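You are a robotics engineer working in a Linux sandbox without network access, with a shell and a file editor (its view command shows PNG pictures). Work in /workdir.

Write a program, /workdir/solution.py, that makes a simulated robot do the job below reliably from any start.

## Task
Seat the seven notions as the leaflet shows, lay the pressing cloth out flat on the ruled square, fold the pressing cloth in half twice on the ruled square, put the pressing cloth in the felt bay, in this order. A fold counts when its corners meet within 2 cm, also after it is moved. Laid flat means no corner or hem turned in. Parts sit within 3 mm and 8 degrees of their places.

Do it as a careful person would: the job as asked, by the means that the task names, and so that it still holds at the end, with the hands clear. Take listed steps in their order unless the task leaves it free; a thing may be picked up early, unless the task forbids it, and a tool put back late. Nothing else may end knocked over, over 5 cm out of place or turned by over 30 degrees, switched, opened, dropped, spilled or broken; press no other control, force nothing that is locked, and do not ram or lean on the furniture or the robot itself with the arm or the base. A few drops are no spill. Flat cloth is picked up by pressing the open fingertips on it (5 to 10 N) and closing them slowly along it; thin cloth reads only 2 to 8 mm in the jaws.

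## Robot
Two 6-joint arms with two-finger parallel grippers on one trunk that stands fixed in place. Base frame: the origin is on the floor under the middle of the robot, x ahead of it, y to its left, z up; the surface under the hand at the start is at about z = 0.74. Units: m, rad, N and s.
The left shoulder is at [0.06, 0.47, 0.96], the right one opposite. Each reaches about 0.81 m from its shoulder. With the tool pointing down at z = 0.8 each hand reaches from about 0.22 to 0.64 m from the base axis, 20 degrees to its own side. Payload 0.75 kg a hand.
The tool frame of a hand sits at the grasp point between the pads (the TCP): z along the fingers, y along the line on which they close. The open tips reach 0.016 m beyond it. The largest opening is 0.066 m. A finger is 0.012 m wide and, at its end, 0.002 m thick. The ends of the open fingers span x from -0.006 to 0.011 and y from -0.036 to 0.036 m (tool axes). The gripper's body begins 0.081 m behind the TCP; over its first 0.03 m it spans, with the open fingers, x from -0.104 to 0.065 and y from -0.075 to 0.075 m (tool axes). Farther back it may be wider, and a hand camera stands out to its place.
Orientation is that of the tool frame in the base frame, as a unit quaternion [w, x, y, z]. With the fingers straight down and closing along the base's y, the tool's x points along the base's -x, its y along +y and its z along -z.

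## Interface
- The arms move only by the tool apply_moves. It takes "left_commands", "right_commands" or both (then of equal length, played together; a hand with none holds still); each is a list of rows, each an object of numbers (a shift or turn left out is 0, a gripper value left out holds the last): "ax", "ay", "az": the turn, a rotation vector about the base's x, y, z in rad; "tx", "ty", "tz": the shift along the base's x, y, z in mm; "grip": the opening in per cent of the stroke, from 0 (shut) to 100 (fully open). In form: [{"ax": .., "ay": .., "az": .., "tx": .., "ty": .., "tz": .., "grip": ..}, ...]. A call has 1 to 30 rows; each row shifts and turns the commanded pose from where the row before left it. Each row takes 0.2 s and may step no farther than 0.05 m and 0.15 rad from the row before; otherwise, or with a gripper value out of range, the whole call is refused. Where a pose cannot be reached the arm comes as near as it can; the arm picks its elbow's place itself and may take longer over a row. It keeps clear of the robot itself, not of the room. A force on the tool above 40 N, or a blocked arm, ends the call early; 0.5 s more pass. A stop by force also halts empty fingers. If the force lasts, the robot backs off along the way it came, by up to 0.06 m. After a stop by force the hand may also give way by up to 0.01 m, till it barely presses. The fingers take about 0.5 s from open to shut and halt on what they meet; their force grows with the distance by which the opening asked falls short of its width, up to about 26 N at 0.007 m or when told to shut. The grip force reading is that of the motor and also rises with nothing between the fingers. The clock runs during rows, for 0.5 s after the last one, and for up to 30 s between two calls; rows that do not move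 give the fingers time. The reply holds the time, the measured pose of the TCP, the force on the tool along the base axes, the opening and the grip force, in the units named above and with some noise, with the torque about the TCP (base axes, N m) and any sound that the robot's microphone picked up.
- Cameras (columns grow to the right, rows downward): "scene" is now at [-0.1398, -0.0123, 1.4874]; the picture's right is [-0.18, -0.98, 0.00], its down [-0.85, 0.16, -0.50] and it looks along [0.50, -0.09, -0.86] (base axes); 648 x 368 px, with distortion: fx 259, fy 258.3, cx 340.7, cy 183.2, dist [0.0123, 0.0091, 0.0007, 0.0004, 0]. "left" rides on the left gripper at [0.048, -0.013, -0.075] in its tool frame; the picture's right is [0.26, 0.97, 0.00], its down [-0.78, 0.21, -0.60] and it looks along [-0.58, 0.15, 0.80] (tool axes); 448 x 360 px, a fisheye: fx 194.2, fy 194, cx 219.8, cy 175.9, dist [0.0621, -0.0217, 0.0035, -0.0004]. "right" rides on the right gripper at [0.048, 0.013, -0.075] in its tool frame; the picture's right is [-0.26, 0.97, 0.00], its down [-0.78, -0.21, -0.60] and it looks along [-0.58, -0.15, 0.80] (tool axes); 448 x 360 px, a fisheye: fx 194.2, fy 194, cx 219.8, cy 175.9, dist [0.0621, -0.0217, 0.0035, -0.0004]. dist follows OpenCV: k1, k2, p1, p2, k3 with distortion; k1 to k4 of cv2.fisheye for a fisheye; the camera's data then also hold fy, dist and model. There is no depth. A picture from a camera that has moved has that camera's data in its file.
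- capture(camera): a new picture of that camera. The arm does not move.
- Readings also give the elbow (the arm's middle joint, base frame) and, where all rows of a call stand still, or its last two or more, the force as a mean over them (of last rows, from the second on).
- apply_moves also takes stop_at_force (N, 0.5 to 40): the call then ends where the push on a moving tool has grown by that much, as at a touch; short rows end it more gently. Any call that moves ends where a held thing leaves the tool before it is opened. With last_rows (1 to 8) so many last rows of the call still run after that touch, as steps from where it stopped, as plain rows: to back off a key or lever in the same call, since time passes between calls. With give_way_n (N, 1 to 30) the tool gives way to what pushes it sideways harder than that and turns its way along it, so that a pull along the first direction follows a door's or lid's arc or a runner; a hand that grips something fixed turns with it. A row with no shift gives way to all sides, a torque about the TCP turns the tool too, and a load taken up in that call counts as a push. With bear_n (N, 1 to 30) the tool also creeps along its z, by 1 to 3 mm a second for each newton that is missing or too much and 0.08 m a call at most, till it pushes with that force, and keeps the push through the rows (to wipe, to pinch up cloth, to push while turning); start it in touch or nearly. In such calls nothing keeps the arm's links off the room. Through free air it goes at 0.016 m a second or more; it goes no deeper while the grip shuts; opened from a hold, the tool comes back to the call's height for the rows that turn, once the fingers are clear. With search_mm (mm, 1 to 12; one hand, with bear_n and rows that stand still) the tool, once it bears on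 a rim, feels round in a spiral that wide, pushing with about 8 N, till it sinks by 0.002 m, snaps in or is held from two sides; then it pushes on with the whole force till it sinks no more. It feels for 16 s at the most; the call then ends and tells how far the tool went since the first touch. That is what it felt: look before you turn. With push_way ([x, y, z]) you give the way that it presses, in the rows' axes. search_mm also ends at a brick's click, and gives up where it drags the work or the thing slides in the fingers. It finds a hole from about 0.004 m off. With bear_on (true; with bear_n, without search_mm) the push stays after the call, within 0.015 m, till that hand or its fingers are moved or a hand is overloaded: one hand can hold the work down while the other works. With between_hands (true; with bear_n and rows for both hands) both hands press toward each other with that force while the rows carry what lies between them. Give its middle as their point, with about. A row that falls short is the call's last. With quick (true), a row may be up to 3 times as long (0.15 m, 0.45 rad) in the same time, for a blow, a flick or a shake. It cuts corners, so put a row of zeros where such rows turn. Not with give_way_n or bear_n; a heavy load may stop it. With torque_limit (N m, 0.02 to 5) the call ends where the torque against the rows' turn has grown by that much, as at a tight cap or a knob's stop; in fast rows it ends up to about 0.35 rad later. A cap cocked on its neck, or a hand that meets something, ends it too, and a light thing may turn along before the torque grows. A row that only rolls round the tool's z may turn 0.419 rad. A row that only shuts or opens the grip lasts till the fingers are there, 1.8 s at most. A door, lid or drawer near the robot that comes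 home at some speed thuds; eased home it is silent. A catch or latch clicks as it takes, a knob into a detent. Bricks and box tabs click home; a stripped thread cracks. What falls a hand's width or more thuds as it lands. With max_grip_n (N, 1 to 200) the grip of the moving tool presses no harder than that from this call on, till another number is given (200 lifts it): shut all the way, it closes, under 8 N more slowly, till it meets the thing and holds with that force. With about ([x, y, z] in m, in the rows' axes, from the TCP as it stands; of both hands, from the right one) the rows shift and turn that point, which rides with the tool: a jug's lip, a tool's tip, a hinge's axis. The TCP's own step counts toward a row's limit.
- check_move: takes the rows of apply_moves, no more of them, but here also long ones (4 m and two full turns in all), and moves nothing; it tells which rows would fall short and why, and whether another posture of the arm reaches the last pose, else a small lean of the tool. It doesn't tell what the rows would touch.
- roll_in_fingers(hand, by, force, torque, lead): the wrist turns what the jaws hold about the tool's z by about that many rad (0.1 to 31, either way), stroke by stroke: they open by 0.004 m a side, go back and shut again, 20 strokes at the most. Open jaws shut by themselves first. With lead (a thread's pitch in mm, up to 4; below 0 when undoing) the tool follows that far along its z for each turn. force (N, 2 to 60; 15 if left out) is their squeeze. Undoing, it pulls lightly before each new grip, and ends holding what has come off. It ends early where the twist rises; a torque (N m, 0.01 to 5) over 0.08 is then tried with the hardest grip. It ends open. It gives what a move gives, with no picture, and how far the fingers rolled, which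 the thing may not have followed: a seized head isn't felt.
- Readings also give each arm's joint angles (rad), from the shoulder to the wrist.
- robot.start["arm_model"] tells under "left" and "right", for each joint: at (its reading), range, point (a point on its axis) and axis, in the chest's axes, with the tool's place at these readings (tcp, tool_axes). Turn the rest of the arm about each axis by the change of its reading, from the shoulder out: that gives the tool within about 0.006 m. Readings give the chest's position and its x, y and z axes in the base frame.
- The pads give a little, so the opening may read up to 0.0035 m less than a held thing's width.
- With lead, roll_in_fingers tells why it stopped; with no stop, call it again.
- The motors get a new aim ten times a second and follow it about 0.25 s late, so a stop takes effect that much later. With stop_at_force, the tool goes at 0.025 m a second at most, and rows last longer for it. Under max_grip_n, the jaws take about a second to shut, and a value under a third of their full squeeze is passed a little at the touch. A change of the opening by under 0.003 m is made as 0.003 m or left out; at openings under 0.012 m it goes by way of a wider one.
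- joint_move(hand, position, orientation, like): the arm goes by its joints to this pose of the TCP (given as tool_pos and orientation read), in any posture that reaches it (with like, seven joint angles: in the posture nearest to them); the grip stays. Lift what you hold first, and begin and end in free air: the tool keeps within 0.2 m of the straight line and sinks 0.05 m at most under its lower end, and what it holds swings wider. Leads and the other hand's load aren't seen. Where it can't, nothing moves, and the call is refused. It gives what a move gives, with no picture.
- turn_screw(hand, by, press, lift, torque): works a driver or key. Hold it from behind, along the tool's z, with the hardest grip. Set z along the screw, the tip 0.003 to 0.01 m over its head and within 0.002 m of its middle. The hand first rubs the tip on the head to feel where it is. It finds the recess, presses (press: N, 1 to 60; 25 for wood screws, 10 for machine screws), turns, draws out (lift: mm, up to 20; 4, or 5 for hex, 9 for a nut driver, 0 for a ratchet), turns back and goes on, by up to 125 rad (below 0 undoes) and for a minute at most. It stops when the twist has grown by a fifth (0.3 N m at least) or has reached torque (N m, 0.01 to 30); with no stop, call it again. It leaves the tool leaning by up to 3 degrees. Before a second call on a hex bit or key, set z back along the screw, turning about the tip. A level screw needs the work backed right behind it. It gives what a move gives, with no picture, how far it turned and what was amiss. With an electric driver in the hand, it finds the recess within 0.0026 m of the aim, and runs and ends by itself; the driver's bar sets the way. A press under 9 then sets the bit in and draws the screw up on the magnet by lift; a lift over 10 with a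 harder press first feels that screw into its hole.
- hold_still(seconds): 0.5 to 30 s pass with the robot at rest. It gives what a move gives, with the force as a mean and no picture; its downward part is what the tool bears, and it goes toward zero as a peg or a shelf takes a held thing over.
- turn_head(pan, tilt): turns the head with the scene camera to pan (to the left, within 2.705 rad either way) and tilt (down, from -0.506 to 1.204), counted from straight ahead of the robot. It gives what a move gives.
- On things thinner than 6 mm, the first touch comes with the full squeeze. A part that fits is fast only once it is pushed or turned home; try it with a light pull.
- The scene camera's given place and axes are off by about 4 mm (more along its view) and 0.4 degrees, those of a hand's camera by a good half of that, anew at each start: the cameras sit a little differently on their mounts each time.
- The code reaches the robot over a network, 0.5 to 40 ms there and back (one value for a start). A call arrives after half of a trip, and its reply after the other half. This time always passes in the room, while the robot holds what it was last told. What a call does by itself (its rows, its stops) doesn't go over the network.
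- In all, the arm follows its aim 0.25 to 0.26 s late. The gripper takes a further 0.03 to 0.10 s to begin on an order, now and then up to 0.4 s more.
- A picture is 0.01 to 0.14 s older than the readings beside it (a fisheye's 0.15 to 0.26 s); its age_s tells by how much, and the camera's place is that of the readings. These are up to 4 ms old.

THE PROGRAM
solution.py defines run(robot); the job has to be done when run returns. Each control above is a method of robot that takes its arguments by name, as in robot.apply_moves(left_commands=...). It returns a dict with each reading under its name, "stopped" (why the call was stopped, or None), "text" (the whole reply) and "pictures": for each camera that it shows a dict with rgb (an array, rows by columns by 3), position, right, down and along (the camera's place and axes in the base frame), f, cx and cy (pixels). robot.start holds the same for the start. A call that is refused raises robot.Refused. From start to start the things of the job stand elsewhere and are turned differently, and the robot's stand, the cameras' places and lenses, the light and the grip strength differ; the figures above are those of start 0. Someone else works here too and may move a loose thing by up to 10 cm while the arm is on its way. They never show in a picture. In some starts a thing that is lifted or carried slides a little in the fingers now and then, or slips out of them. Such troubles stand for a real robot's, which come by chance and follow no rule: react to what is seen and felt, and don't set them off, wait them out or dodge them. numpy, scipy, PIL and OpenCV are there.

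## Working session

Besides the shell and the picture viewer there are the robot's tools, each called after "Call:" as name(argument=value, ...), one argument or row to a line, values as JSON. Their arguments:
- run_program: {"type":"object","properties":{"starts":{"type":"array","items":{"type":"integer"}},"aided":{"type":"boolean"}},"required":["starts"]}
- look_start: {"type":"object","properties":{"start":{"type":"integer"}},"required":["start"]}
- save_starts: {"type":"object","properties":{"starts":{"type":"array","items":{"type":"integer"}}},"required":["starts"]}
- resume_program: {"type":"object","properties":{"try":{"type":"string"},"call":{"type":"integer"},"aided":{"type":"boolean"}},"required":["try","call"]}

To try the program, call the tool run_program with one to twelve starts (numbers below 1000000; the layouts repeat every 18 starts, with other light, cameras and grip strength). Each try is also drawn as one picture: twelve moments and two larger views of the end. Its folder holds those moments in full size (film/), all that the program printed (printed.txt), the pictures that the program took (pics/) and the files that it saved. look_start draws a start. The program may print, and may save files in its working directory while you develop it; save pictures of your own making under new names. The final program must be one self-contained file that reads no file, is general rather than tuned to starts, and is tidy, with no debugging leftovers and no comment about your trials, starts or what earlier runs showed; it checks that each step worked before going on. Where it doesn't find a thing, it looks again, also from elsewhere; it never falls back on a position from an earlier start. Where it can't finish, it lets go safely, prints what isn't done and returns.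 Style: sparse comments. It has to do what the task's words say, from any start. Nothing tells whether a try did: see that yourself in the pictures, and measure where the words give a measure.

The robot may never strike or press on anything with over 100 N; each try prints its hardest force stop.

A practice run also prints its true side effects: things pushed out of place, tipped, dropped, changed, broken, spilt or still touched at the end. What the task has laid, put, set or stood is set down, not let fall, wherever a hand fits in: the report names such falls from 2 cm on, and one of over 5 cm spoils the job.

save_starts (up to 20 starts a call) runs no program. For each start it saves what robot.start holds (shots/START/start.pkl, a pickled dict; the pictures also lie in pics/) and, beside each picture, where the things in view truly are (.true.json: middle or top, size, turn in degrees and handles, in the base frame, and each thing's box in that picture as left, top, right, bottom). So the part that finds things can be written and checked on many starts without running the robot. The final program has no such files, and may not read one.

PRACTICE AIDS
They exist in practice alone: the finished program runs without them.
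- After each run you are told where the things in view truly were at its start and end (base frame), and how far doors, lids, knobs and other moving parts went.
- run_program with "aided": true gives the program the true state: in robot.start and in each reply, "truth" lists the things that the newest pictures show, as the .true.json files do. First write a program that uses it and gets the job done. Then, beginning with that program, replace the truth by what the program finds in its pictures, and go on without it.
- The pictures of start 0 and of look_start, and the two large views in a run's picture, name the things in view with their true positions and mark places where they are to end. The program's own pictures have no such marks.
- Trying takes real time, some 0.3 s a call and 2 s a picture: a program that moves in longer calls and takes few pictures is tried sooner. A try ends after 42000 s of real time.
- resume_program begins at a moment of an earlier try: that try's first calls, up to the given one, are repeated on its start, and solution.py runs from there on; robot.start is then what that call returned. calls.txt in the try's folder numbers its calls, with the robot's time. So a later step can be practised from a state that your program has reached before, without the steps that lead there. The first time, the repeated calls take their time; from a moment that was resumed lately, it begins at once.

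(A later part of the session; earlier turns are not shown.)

Call:
resume_program(
  try="126_start3",
  call=616,
  aided=true,
)

```text
start 3: the program ran to its end; ended at 1139 s after 112 calls; force stops 0; side effects: visit cloth is still touched; picture: runs/131_start3/film.png
truly, at the start (base frame, m): blue cotton reel middle [0.334, 0.115, 0.764], turned -46.0 degrees; red cotton reel middle [0.315, 0.236, 0.764], turned -20.0 degrees; black cotton reel middle [0.345, 0.179, 0.764], turned -22.0 degrees; tailors thimble middle [0.392, 0.263, 0.755], turned -48.0 degrees; round tape measure middle [0.455, 0.065, 0.751], turned -150.0 degrees; little pincushion middle [0.266, 0.125, 0.763], turned 104.0 degrees; chalk pen middle [0.252, 0.062, 0.776], turned -48.0 degrees; pressing cloth middle [0.52, 0.241, 0.756], its own corners [[0.473, 0.346, 0.741], [0.46, 0.2, 0.74], [0.578, 0.187, 0.741], [0.589, 0.336, 0.741]], 30% lying open; ruled square top [0.4, -0.18, 0.74], turned -90.0 degrees; felt bay top [0.475, -0.515, 0.748], turned -90.0 degrees; pink notions tray middle [0.312, 0.165, 0.746], turned -90.0 degrees; leaflet middle [0.701, -0.163, 0.873], turned -93.0 degrees; wooden fitting tray middle [0.41, -0.515, 0.758], turned -90.0 degrees
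truly, at the end (base frame, m): blue cotton reel middle [0.321, -0.426, 0.768], turned 120.0 degrees; red cotton reel middle [0.321, -0.486, 0.768], turned -150.0 degrees; black cotton reel middle [0.321, -0.545, 0.768], turned -144.0 degrees; tailors thimble middle [0.32, -0.606, 0.759], turned 168.0 degrees; round tape measure middle [0.262, -0.435, 0.759], turned -90.0 degrees; little pincushion middle [0.262, -0.52, 0.767], turned 28.0 degrees; chalk pen middle [0.262, -0.601, 0.78], turned -138.0 degrees; pressing cloth middle [0.299, -0.512, 0.951], its own corners [[0.368, -0.526, 1.005], [0.341, -0.581, 0.837], [0.372, -0.514, 1.028], [0.365, -0.525, 1.011]], 11% lying open; ruled square top [0.4, -0.18, 0.74], turned -90.0 degrees; felt bay top [0.474, -0.515, 0.748], turned -90.0 degrees; wooden fitting tray middle [0.409, -0.515, 0.758], turned -90.0 degrees; pink notions tray middle [0.31, 0.162, 0.746], turned -91.0 degrees
state at 978.9 979.0
6 fold1 [[8, 137, 3], [5, 135, 1], [2, -158, 1], [3, -158, 2]] top z 10 [30.3, 30.6]
gaps {'01': (4, 4), '23': (1, 1)}
   open 0.52 area 0.504 [([-144, 129], 4), ([-145, -169], 7), ([-2, -160], 0), ([8, 137], 1)]
== call 6 t 981.2 fold1
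True
19 turned [[161, -32, 2], [160, -27, 1], [-134, -32, 1], [-134, -33, 2]] top z 11 [0.0, 0.0]
gaps {'01': (5, 5), '23': (1, 1)}
   open 0.51 area 0.502 [([-151, 118], 11), ([-134, -29], 0), ([162, -27], -1), ([151, 117], 1)]
== call 19 t 1008.3 turned
22 loose_corner [-136, -32]
32 pinch_edge True
36 raise_end [[164, -32, 3], [162, -27, 1], [-118, -28, 1], [-119, -27, 5]] top z 19 [44.2, 43.9]
      tips [[-95, 104, 51], [-87, -14, 58]] True
40 loose_corner [163, -30]
43 loose_corner [-123, -26]
    53 settled False [[-117, 124, 3], [-104, -35, 3]]
58 in [[164, -32, 3], [162, -27, 1], [-118, -28, 1], [-119, -27, 5]] top z 19 [66.0, 66.0]
    63 settled True [[-115, 96, 4], [-101, -6, 4]]
68 in [[163, -32, 3], [162, -27, 1], [-116, -15, 1], [-121, -25, 17]] top z 29 [66.0, 66.0]
76 take [[163, -32, 3], [162, -28, 1], [-125, -4, 25], [-126, -26, 45]] top z 46 [2.0, 2.4]
      tips [[-119, 96, 27], [-104, -5, 30]] True
    80 settled False [[121, 90, 20], [131, -8, 10]]
85 in [[160, -33, 2], [160, -29, 1], [149, 6, 18], [150, -25, 32]] top z 39 [2.0, 2.4]
93 fold2 [[171, -53, 2], [170, -50, 1], [158, -41, 23], [160, -62, 13]] top z 23 [16.0, 16.3]
gaps {'01': (3, 3), '02': (18, 27), '03': (14, 18), '12': (15, 27), '13': (16, 20), '23': (21, 23)}
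   open 0.27 area 0.252 [([35, 102], 4), ([30, -46], 2), ([176, -65], 0), ([181, 97], 0)]
== call 93 t 1112.5 fold2
107 pinch_edge True
False
112 end [[-32, -346, 265], [-58, -401, 97], [-28, -334, 288], [-35, -345, 271]] top z 295 [16.0, 3.1]
gaps {'02': (13, 26), '03': (3, 7), '23': (13, 21)}
   open 0.11 area 0.0 None
== call 112 t 1138.8 end
```

```bash
cd /workdir && cat v2.sh && python3 - <<'E'
import pickle
L=pickle.load(open('runs/131_start3/log.pkl','rb'))[0]
for i,d in enumerate(L): print(i,d['call'],d['tag'])
E
```

```text
#!/bin/bash
# v2.sh RUN scene-slice hand-tags
cd /workdir; python3 zs.py $1 ${2:-:} 5; cp view/a.png view/b.png; python3 hw.py $1 ${3:-held}; python3 - <<'P'
import cv2, numpy as np
a,b=cv2.imread('/workdir/view/a.png'),cv2.imread('/workdir/view/b.png')
b=cv2.resize(b,None,fx=0.63,fy=0.63,interpolation=cv2.INTER_AREA); w=max(a.shape[1],b.shape[1])
cv2.imwrite('/workdir/view/a.png',np.vstack([cv2.copyMakeBorder(x,0,0,0,w-x.shape[1],0) for x in (b,a)]))
P
0 2 scene survey<make_room
1 5 scene survey<tell
2 6 fold1
3 18 scene survey<tell
4 19 turned
5 22 R look_down<loose_corner
6 25 L pinch_edge<g
7 27 R pinch_edge<g
8 36 raise_end
9 40 R look_down<loose_corner
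10 43 R look_down<loose_corner
11 46 L take<g
12 48 R take<g
13 55 held in
14 57 held in
15 58 in
16 65 held in
17 67 held in
18 68 in
19 71 held shut
20 73 held shut
21 76 take
22 82 held in
23 84 held in
24 85 in
25 92 scene survey<tell
26 93 fold2
27 96 R clear_look<look_at_tray
28 99 R look_down<stow
29 102 R pinch_edge<g
30 111 scene survey<tell
31 112 end
```

```bash
cd /workdir && ./v2.sh 131_start3 3: held
```

```text
(no output)
```

View /workdir/view/a.png

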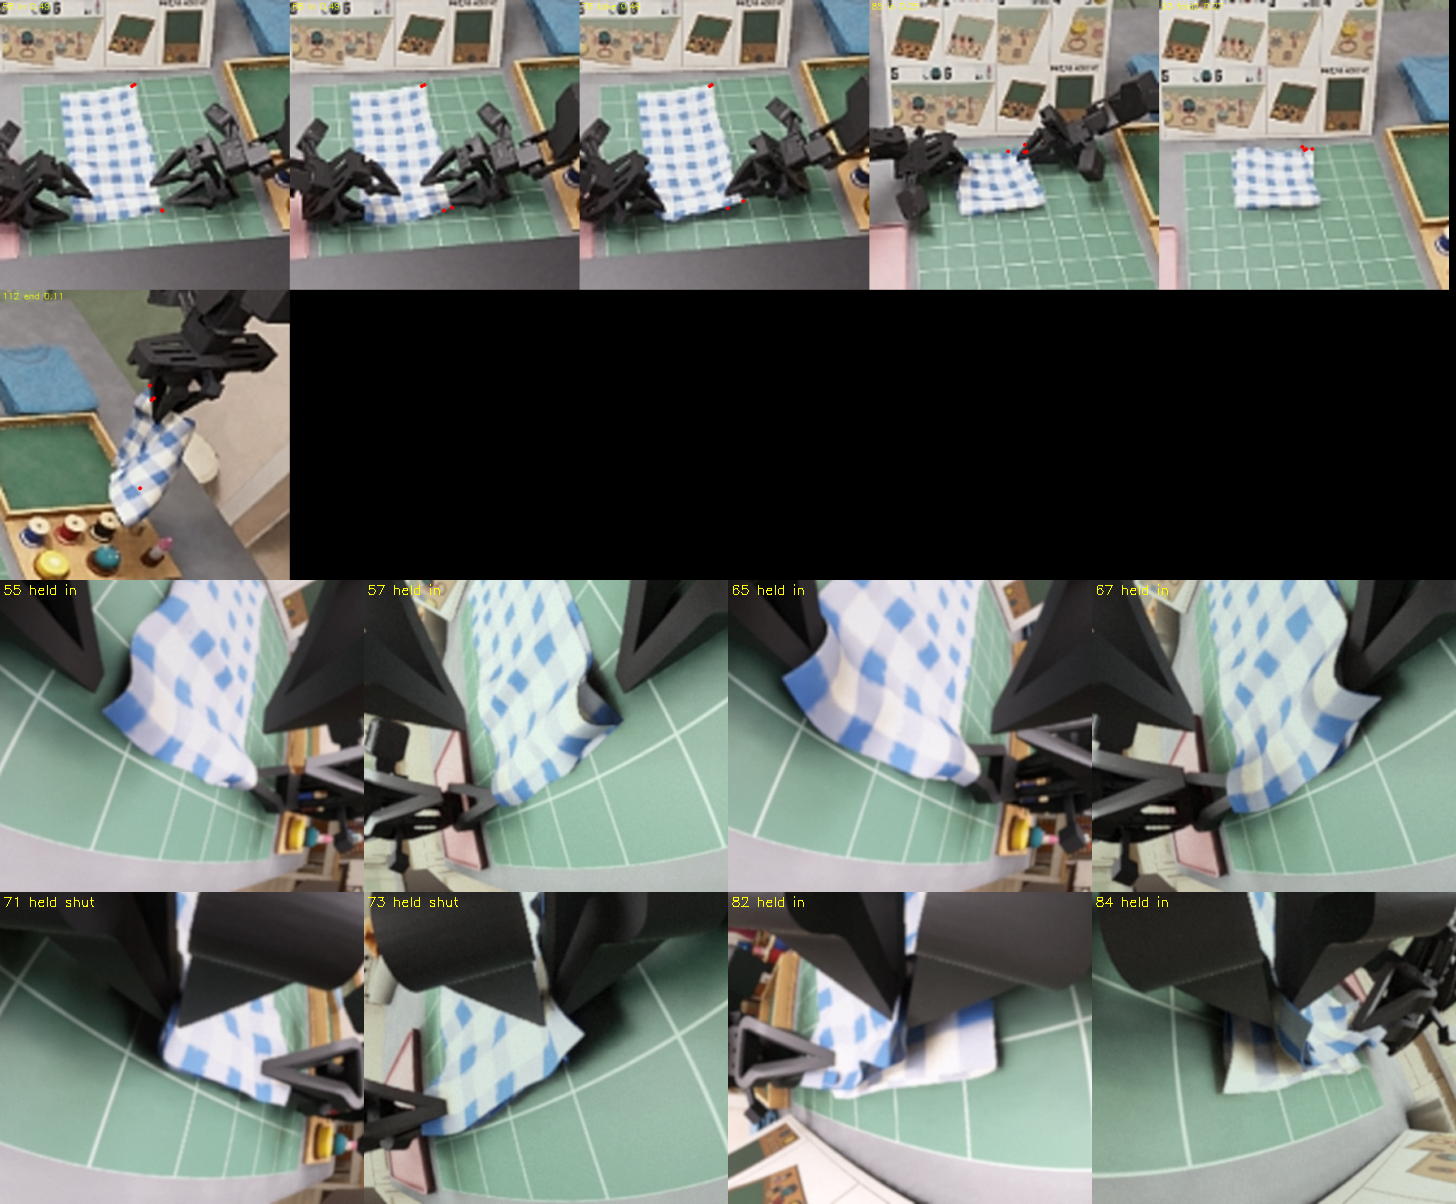

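```bash
cd /workdir && cat > e67.py <<'E'
def body(robot):
    rig,L,R=resume(robot)
    for a in rig.arms: print(a.name,mm(tip_of(a)),np.round(a.pose.R,2).tolist(),a.q)
    def low(a,w): return a.pose([0,0,TIP])-a.pose.R[:,1]*np.sign(a.pose.R[2,1])*w/2
    def opened(a,w): return a.pose.shifted(a.pose.R[:,1]*np.sign(a.pose.R[2,1])*(w-a.width)/2)
    widths=np.linspace(0,Q['w'],4)[1:]
    rig.play({a:[opened(a,w) for w in widths] for a in rig.arms},dict.fromkeys(rig.arms,widths)); rig.let_go(rig.arms,widths[-1],1)
    def snap(t):
        brief(t); print('      low',[mm(low(a,a.width)) for a in rig.arms]); [keep('held '+t,rig.look(a)) for a in rig.arms]
    snap('open')
    for k in (0.015,0.015):
        rig.move({a:a.pose.shifted(-k*unit(at_height(a.pose.R[:,2],0))+UP*0.0015) for a in rig.arms},0.008); snap('back')
    rig.move({a:a.pose.shifted(-0.01*unit(at_height(a.pose.R[:,2],0))+UP*0.077) for a in rig.arms},0.008); snap('up')
E
./p.sh e67.py 131 'Q=dict(w=0.016)'
```

```text
(no output)
```

Call:
resume_program(
  try="131_start3",
  call=701,
  aided=true,
)

```text
start 3: the program ran to its end; ended at 1096 s after 0 calls; force stops 0; side effects: visit cloth is still touched; picture: runs/132_start3/film.png
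truly, at the start (base frame, m): blue cotton reel middle [0.334, 0.115, 0.764], turned -46.0 degrees; red cotton reel middle [0.315, 0.236, 0.764], turned -20.0 degrees; black cotton reel middle [0.345, 0.179, 0.764], turned -22.0 degrees; tailors thimble middle [0.392, 0.263, 0.755], turned -48.0 degrees; round tape measure middle [0.455, 0.065, 0.751], turned -150.0 degrees; little pincushion middle [0.266, 0.125, 0.763], turned 104.0 degrees; chalk pen middle [0.252, 0.062, 0.776], turned -48.0 degrees; pressing cloth middle [0.52, 0.241, 0.756], its own corners [[0.473, 0.346, 0.741], [0.46, 0.2, 0.74], [0.578, 0.187, 0.741], [0.589, 0.336, 0.741]], 30% lying open; ruled square top [0.4, -0.18, 0.74], turned -90.0 degrees; felt bay top [0.475, -0.515, 0.748], turned -90.0 degrees; pink notions tray middle [0.312, 0.165, 0.746], turned -90.0 degrees; leaflet middle [0.701, -0.163, 0.873], turned -93.0 degrees; wooden fitting tray middle [0.41, -0.515, 0.758], turned -90.0 degrees
truly, at the end (base frame, m): blue cotton reel middle [0.321, -0.426, 0.768], turned 120.0 degrees; red cotton reel middle [0.321, -0.486, 0.768], turned -150.0 degrees; black cotton reel middle [0.321, -0.545, 0.768], turned -144.0 degrees; tailors thimble middle [0.32, -0.606, 0.759], turned 168.0 degrees; round tape measure middle [0.262, -0.435, 0.759], turned -90.0 degrees; little pincushion middle [0.262, -0.52, 0.767], turned 28.0 degrees; chalk pen middle [0.262, -0.601, 0.78], turned -138.0 degrees; pressing cloth middle [0.484, -0.144, 0.747], its own corners [[0.56, -0.213, 0.742], [0.56, -0.209, 0.741], [0.549, -0.174, 0.758], [0.55, -0.205, 0.772]], 25% lying open; ruled square top [0.4, -0.18, 0.74], turned -90.0 degrees; felt bay top [0.474, -0.515, 0.748], turned -90.0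 degrees; leaflet middle [0.701, -0.163, 0.873], turned -93.0 degrees; pink notions tray middle [0.31, 0.162, 0.746], turned -91.0 degrees; wooden fitting tray middle [0.409, -0.515, 0.758], turned -90.0 degrees; mending basket middle [0.745, 0.215, 0.767], turned -90.0 degrees; patched orange t-shirt middle [0.756, 0.221, 0.778], its own corners (two of the hem, then the upper outer ends) [[0.786, 0.198, 0.745], [0.728, 0.209, 0.745], [0.661, 0.188, 0.745], [0.806, 0.264, 0.745]], the middle of its top edge [0.721, 0.225, 0.804], 17% lying open; folded blue t-shirt middle [0.715, -0.566, 0.75], turned -91.0 degrees
Traceback (most recent call last):
  File "solution.py", line 2208, in devrun
    try: body(SPY)
         ~~~~^^^^^
  File "solution.py", line 2327, in body
    rig,L,R=resume(robot)
            ~~~~~~^^^^^^^
  File "solution.py", line 2234, in resume
    rig=Rig(robot); k=min(STATES_AT,key=lambda c:abs(c-robot.start['clock'])); restore(rig,STATES_AT[k]); print('state at',k,robot.start['clock']); BRIEF2.append(f"dt {robot.start['clock']-k:.1f}"); _scene(rig)
                                                                                                                                                    ^^^^^^
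NameError: name 'BRIEF2' is not defined. Did you mean: 'BRIEF'?
```

```bash
cd /workdir && ./v2.sh 132_start3 : held
```

```text
Traceback (most recent call last):
  File "/workdir/zs.py", line 12, in <module>
    show('a',montage(ims,int(sys.argv[3]) if len(sys.argv)>3 else 4,1.0))
             ~~~~~~~^^^^^^^^^^^^^^^^^^^^^^^^^^^^^^^^^^^^^^^^^^^^^^^^^^^^
  File "/workdir/mont.py", line 3, in montage
    h=max(i.shape[0] for i in ims); w=max(i.shape[1] for i in ims)
ValueError: max() iterable argument is empty
Traceback (most recent call last):
  File "/workdir/hw.py", line 4, in <module>
    show('a',montage([label(big(upright(v)[120:,90:370],1.3),f'{v.call} {v.tag}') for v in V],4,1.0))
             ~~~~~~~^^^^^^^^^^^^^^^^^^^^^^^^^^^^^^^^^^^^^^^^^^^^^^^^^^^^^^^^^^^^^^^^^^^^^^^^^^^^^^^^
  File "/workdir/mont.py", line 3, in montage
    h=max(i.shape[0] for i in ims); w=max(i.shape[1] for i in ims)
ValueError: max() iterable argument is empty
```

View /workdir/view/a.png

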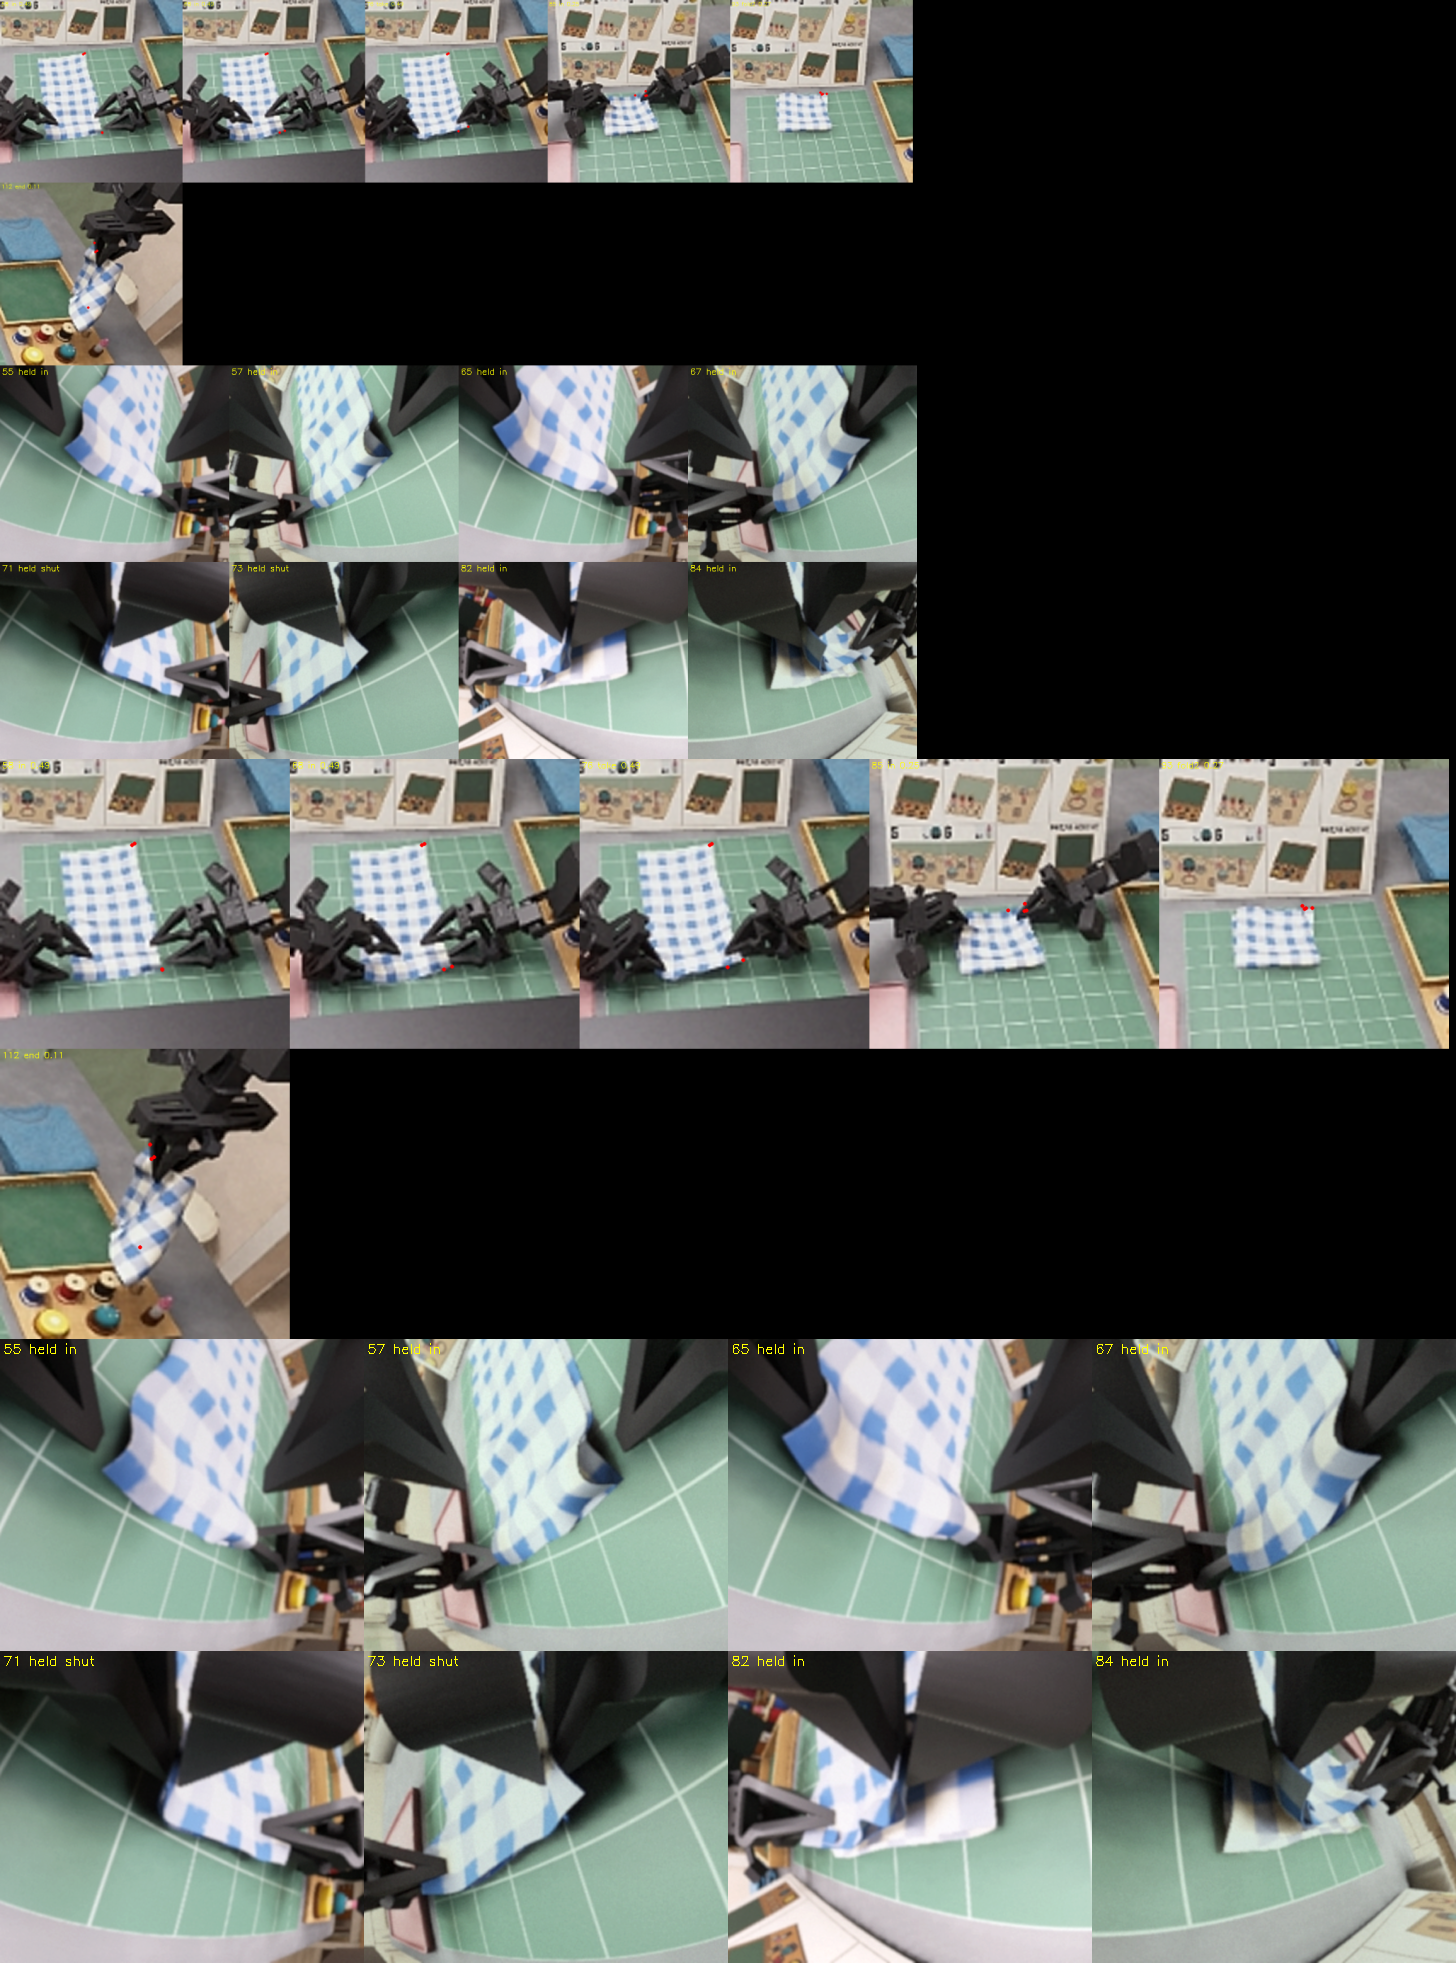

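```bash
cd /workdir && sed -i '1i BRIEF2=[]' common.py && ./p.sh e67.py 131 'Q=dict(w=0.016)'
```

```text
(no output)
```

Call:
resume_program(
  try="131_start3",
  call=701,
  aided=true,
)

```text
start 3: the program ran to its end; ended at 1114 s after 26 calls; force stops 0; side effects: none; picture: runs/133_start3/film.png
truly, at the start (base frame, m): blue cotton reel middle [0.334, 0.115, 0.764], turned -46.0 degrees; red cotton reel middle [0.315, 0.236, 0.764], turned -20.0 degrees; black cotton reel middle [0.345, 0.179, 0.764], turned -22.0 degrees; tailors thimble middle [0.392, 0.263, 0.755], turned -48.0 degrees; round tape measure middle [0.455, 0.065, 0.751], turned -150.0 degrees; little pincushion middle [0.266, 0.125, 0.763], turned 104.0 degrees; chalk pen middle [0.252, 0.062, 0.776], turned -48.0 degrees; pressing cloth middle [0.52, 0.241, 0.756], its own corners [[0.473, 0.346, 0.741], [0.46, 0.2, 0.74], [0.578, 0.187, 0.741], [0.589, 0.336, 0.741]], 30% lying open; ruled square top [0.4, -0.18, 0.74], turned -90.0 degrees; felt bay top [0.475, -0.515, 0.748], turned -90.0 degrees; pink notions tray middle [0.312, 0.165, 0.746], turned -90.0 degrees; leaflet middle [0.701, -0.163, 0.873], turned -93.0 degrees; wooden fitting tray middle [0.41, -0.515, 0.758], turned -90.0 degrees
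truly, at the end (base frame, m): blue cotton reel middle [0.321, -0.426, 0.768], turned 120.0 degrees; red cotton reel middle [0.321, -0.486, 0.768], turned -150.0 degrees; black cotton reel middle [0.321, -0.545, 0.768], turned -144.0 degrees; tailors thimble middle [0.32, -0.606, 0.759], turned 168.0 degrees; round tape measure middle [0.262, -0.435, 0.759], turned -90.0 degrees; little pincushion middle [0.262, -0.52, 0.767], turned 28.0 degrees; chalk pen middle [0.262, -0.601, 0.78], turned -138.0 degrees; pressing cloth middle [0.497, -0.157, 0.744], its own corners [[0.568, -0.231, 0.742], [0.567, -0.227, 0.741], [0.558, -0.216, 0.764], [0.56, -0.236, 0.756]], 27% lying open; ruled square top [0.4, -0.18, 0.74], turned -90.0 degrees; felt bay top [0.474, -0.515, 0.748], turned -90.0 degrees; leaflet middle [0.701, -0.163, 0.873], turned -93.0 degrees; pink notions tray middle [0.31, 0.162, 0.746], turned -91.0 degrees; wooden fitting tray middle [0.409, -0.515, 0.758], turned -90.0 degrees; mending basket middle [0.745, 0.215, 0.767], turned -90.0 degrees; patched orange t-shirt middle [0.756, 0.221, 0.778], its own corners (two of the hem, then the upper outer ends) [[0.786, 0.198, 0.745], [0.728, 0.209, 0.745], [0.661, 0.188, 0.745], [0.806, 0.264, 0.745]], the middle of its top edge [0.721, 0.225, 0.804], 17% lying open; folded blue t-shirt middle [0.705, -0.57, 0.771], turned -89.0 degrees
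state at 1112.5 1095.9
left [121, 89, 20] [[0.92, -0.3, 0.23], [-0.01, -0.62, -0.78], [0.38, 0.72, -0.57]] [0.7863 1.1913 0.8312 1.033  0.481  2.9184]
right [130, -8, 11] [[1.0, 0.0, -0.01], [0.01, -0.58, 0.81], [-0.0, -0.81, -0.58]] [0.2283 0.9285 1.4469 1.2329 1.021  2.4846]
4 open [[167, -52, 2], [167, -47, 1], [159, -19, 28], [158, -45, 33]] top z 33 [16.0, 16.3]
      low [[132, 102, 13], [141, -28, 10]]
10 back [[167, -52, 3], [167, -47, 1], [157, -36, 30], [158, -50, 29]] top z 30 [16.0, 16.3]
      low [[126, 118, 11], [140, -44, 12]]
16 back [[168, -51, 2], [167, -47, 1], [158, -36, 24], [160, -56, 16]] top z 24 [16.0, 16.3]
      low [[120, 134, 11], [139, -59, 14]]
22 up [[168, -51, 2], [167, -47, 1], [158, -36, 24], [160, -56, 16]] top z 24 [16.0, 16.3]
      low [[119, 143, 87], [139, -70, 90]]
```

```bash
cd /workdir && python3 - <<'E'
s=open('src/h_fold.py').read()
s=s.replace("""        start, pages = at_height(tip_of(arm), TABLE), np.linspace(0, np.pi, 50)[1:]
        return [self.leaning(arm, start + (end - start) * t + UP""","""        start, pages = at_height(tip_of(arm), TABLE) + 0.002 * self.inward[arm], np.linspace(0, np.pi, 50)[1:]
        return [self.leaning(arm, start + (end - start) * t + UP""")
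s=s.replace("""        for arm, hold in self.holds.items():
            end = far[arm] + hold - self.ahead * (2 * hold @ self.ahead + 0.009) + UP * (0.018 if arm is rig.left else 0.013)
""","""        ends = {arm: far[arm] + hold - self.ahead * (2 * hold @ self.ahead + 0.004) for arm, hold in self.holds.items()}
        excess = length(ends[rig.left] - ends[rig.right]) - length(tip_of(rig.left) - tip_of(rig.right)) + 0.007
        for arm, share, height in zip(rig.arms, (0.65, 0.35), (0.018, 0.013)):
            end = ends[arm] + share * max(excess, 0) * self.inward[arm] + UP * height
""")
s=s.replace("""def stow(rig, corners):""","""def draw_taut(rig, corners):
    \"\"\"Holds the folded cloth down at its closed corner and strokes the layers toward the loose one.\"\"\"
    closed, loose = corners[0].p, corners[2].p
    way = unit(at_height(loose - closed, 0))
    put_finger(rig, rig.left, at_height(closed + 0.03 * way, TABLE + 0.002), 7.0)
    start = at_height(loose - 0.065 * way, TABLE + 0.002)
    put_finger(rig, rig.right, start, 2.0)
    stroke(rig, rig.right, [start, start + 0.055 * way], 2.0, 0.004)
    lift(rig, *rig.arms)


def stow(rig, corners):""")
open('src/h_fold.py','w').write(s)
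s=open('e66.py').read()
s=s.replace("""    if S<=5<=E:
        C=tell(rig,'fold2'); find_tray(rig,NOTIONS); print(stow(rig,C))""","""    if S<=5<=E:
        C=tell(rig,'fold2'); draw_taut(rig,C)
    if S<=6<=E:
        C=tell(rig,'taut'); find_tray(rig,NOTIONS)
        if not stow(rig,C): print('not stowed'); keep('held',rig.look(R)); release_cloth(rig,[R])""")
s=s.replace("say('sweep_out'); say('pinch_edge')","say('sweep_out'); say('pinch_edge',lambda r:(r,[a.width for a in RIG.arms]))")
open('e66.py','w').write(s)
E
./p.sh e66.py 131 'Q=dict(first=4,last=5,pics=1)'
```

```text
(no output)
```

Call:
resume_program(
  try="131_start3",
  call=635,
  aided=true,
)

```text
start 3: the program ran to its end; ended at 1144 s after 92 calls; force stops 0; side effects: none; picture: runs/134_start3/film.png
truly, at the start (base frame, m): blue cotton reel middle [0.334, 0.115, 0.764], turned -46.0 degrees; red cotton reel middle [0.315, 0.236, 0.764], turned -20.0 degrees; black cotton reel middle [0.345, 0.179, 0.764], turned -22.0 degrees; tailors thimble middle [0.392, 0.263, 0.755], turned -48.0 degrees; round tape measure middle [0.455, 0.065, 0.751], turned -150.0 degrees; little pincushion middle [0.266, 0.125, 0.763], turned 104.0 degrees; chalk pen middle [0.252, 0.062, 0.776], turned -48.0 degrees; pressing cloth middle [0.52, 0.241, 0.756], its own corners [[0.473, 0.346, 0.741], [0.46, 0.2, 0.74], [0.578, 0.187, 0.741], [0.589, 0.336, 0.741]], 30% lying open; ruled square top [0.4, -0.18, 0.74], turned -90.0 degrees; felt bay top [0.475, -0.515, 0.748], turned -90.0 degrees; pink notions tray middle [0.312, 0.165, 0.746], turned -90.0 degrees; leaflet middle [0.701, -0.163, 0.873], turned -93.0 degrees; wooden fitting tray middle [0.41, -0.515, 0.758],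 turned -90.0 degrees
truly, at the end (base frame, m): blue cotton reel middle [0.321, -0.426, 0.768], turned 120.0 degrees; red cotton reel middle [0.321, -0.486, 0.768], turned -150.0 degrees; black cotton reel middle [0.321, -0.545, 0.768], turned -144.0 degrees; tailors thimble middle [0.32, -0.606, 0.759], turned 168.0 degrees; round tape measure middle [0.262, -0.435, 0.759], turned -90.0 degrees; little pincushion middle [0.262, -0.52, 0.767], turned 28.0 degrees; chalk pen middle [0.262, -0.601, 0.78], turned -138.0 degrees; pressing cloth middle [0.492, -0.148, 0.744], its own corners [[0.572, -0.216, 0.742], [0.57, -0.211, 0.741], [0.561, -0.215, 0.751], [0.56, -0.221, 0.751]], 25% lying open; ruled square top [0.4, -0.18, 0.74], turned -90.0 degrees; felt bay top [0.474, -0.515, 0.748], turned -90.0 degrees; wooden fitting tray middle [0.409, -0.515, 0.758], turned -90.0 degrees; pink notions tray middle [0.31, 0.165, 0.746], turned -91.0 degrees
state at 1008.3 1008.5
4 turned [[161, -32, 2], [160, -27, 1], [-134, -32, 1], [-134, -33, 2]] top z 11 [0.0, 0.0]
gaps {'01': (5, 5), '23': (1, 1)}
   open 0.51 area 0.503 [([-151, 118], 11), ([-134, -29], -1), ([162, -27], -1), ([150, 116], 0)]
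== call 4 t 1009.5 turned
7 loose_corner [-136, -32]
17 pinch_edge (True, [0.0231, 0.0235])
21 raise_end [[165, -31, 3], [163, -27, 1], [-120, -26, 1], [-118, -27, 3]] top z 14 [43.9, 43.9]
      tips [[-99, 107, 51], [-85, -16, 58]] True
25 loose_corner [164, -30]
28 loose_corner [-124, -25]
    38 settled False [[-115, 124, 3], [-106, -34, 3]]
43 in [[165, -31, 3], [163, -27, 1], [-120, -26, 1], [-118, -27, 3]] top z 14 [66.0, 65.6]
    48 settled True [[-115, 96, 5], [-103, -5, 4]]
53 in [[164, -32, 3], [163, -27, 1], [-103, -11, 13], [-114, -18, 10]] top z 21 [66.0, 65.6]
61 take [[164, -32, 3], [163, -27, 1], [-100, -11, 37], [-108, -23, 46]] top z 46 [2.4, 2.0]
      tips [[-118, 97, 26], [-105, -3, 31]] True
    65 settled False [[129, 89, 10], [142, -8, 8]]
70 in [[164, -30, 3], [164, -25, 1], [140, -14, 16], [143, -27, 24]] top z 31 [2.4, 2.0]
78 fold2 [[165, -29, 2], [164, -25, 1], [145, -20, 12], [151, -32, 15]] top z 19 [15.6, 16.3]
gaps {'01': (4, 4), '02': (22, 24), '03': (14, 19), '12': (20, 23), '13': (15, 20), '23': (13, 14)}
   open 0.27 area 0.251 [([13, 114], 8), ([15, -40], 5), ([159, -26], -7), ([160, 118], 7)]
== call 78 t 1113.6 fold2
92 end [[172, -36, 2], [170, -31, 1], [161, -35, 11], [160, -41, 11]] top z 18 [0.0, 0.0]
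gaps {'01': (5, 5), '02': (11, 14), '03': (13, 16), '12': (10, 14), '13': (14, 17), '23': (6, 6)}
   open 0.25 area 0.258 [([23, 107], 3), ([30, -40], 1), ([190, -47], 0), ([151, 113], 3)]
== call 92 t 1143.8 end
```

```bash
cd /workdir && ./v2.sh 134_start3 2: held
```

```text
(no output)
```

View /workdir/view/a.png

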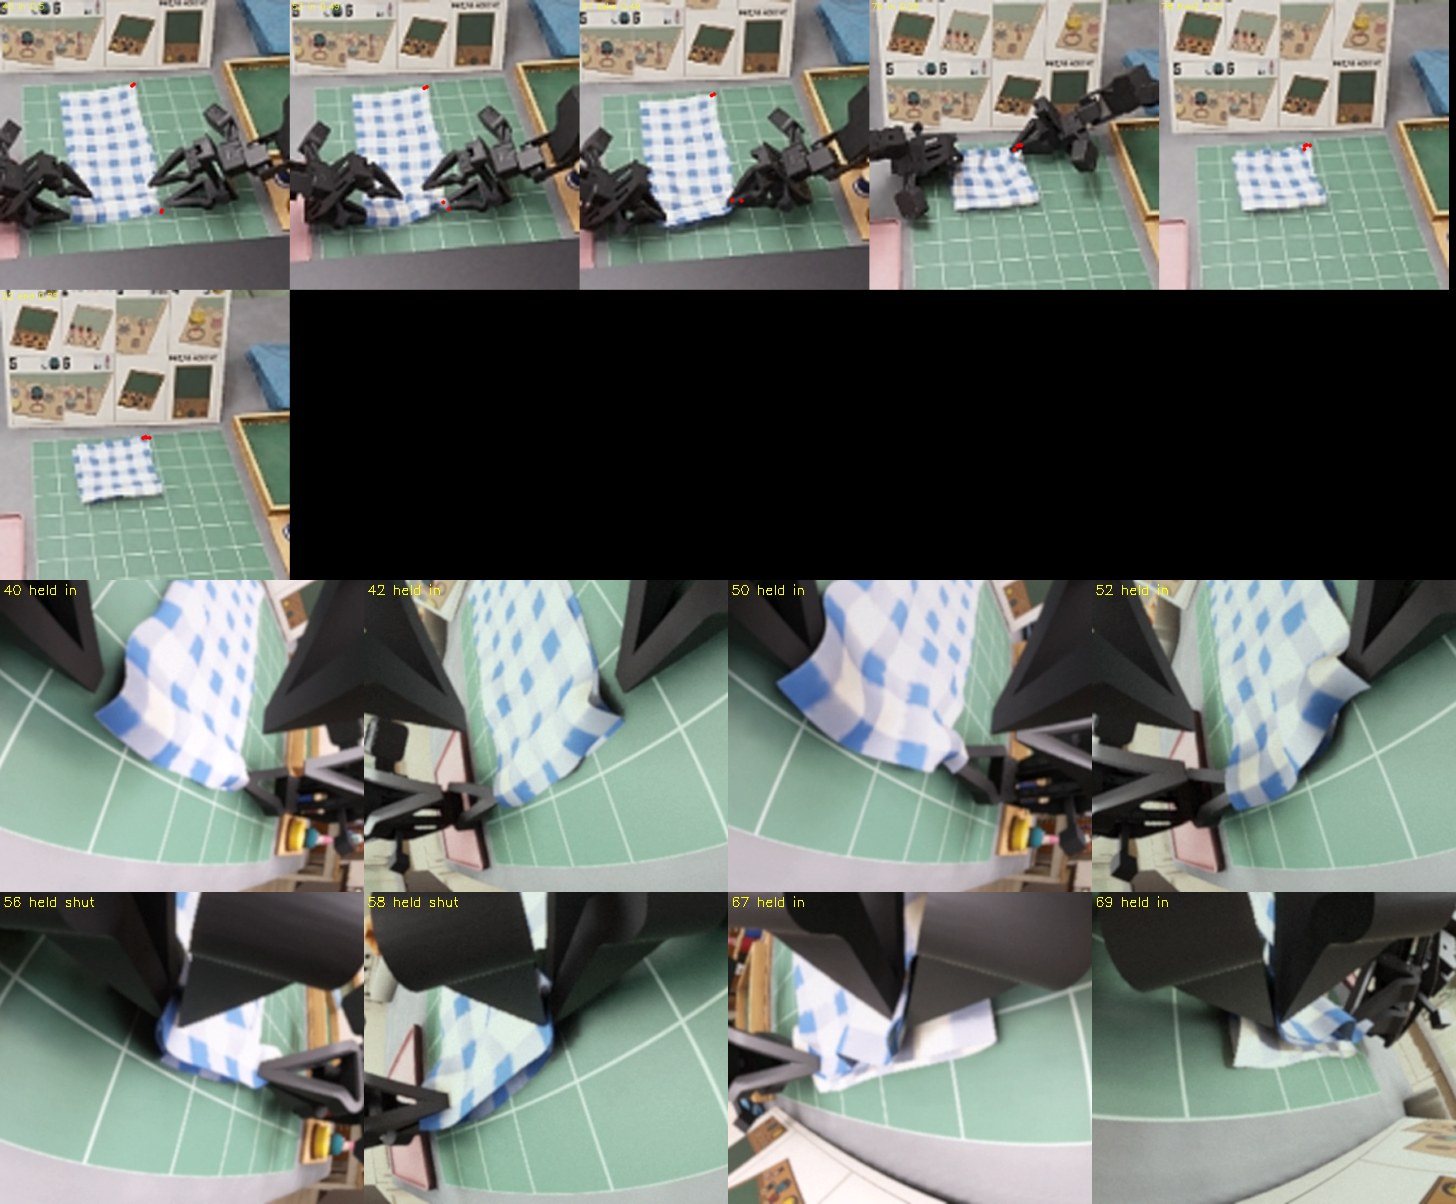

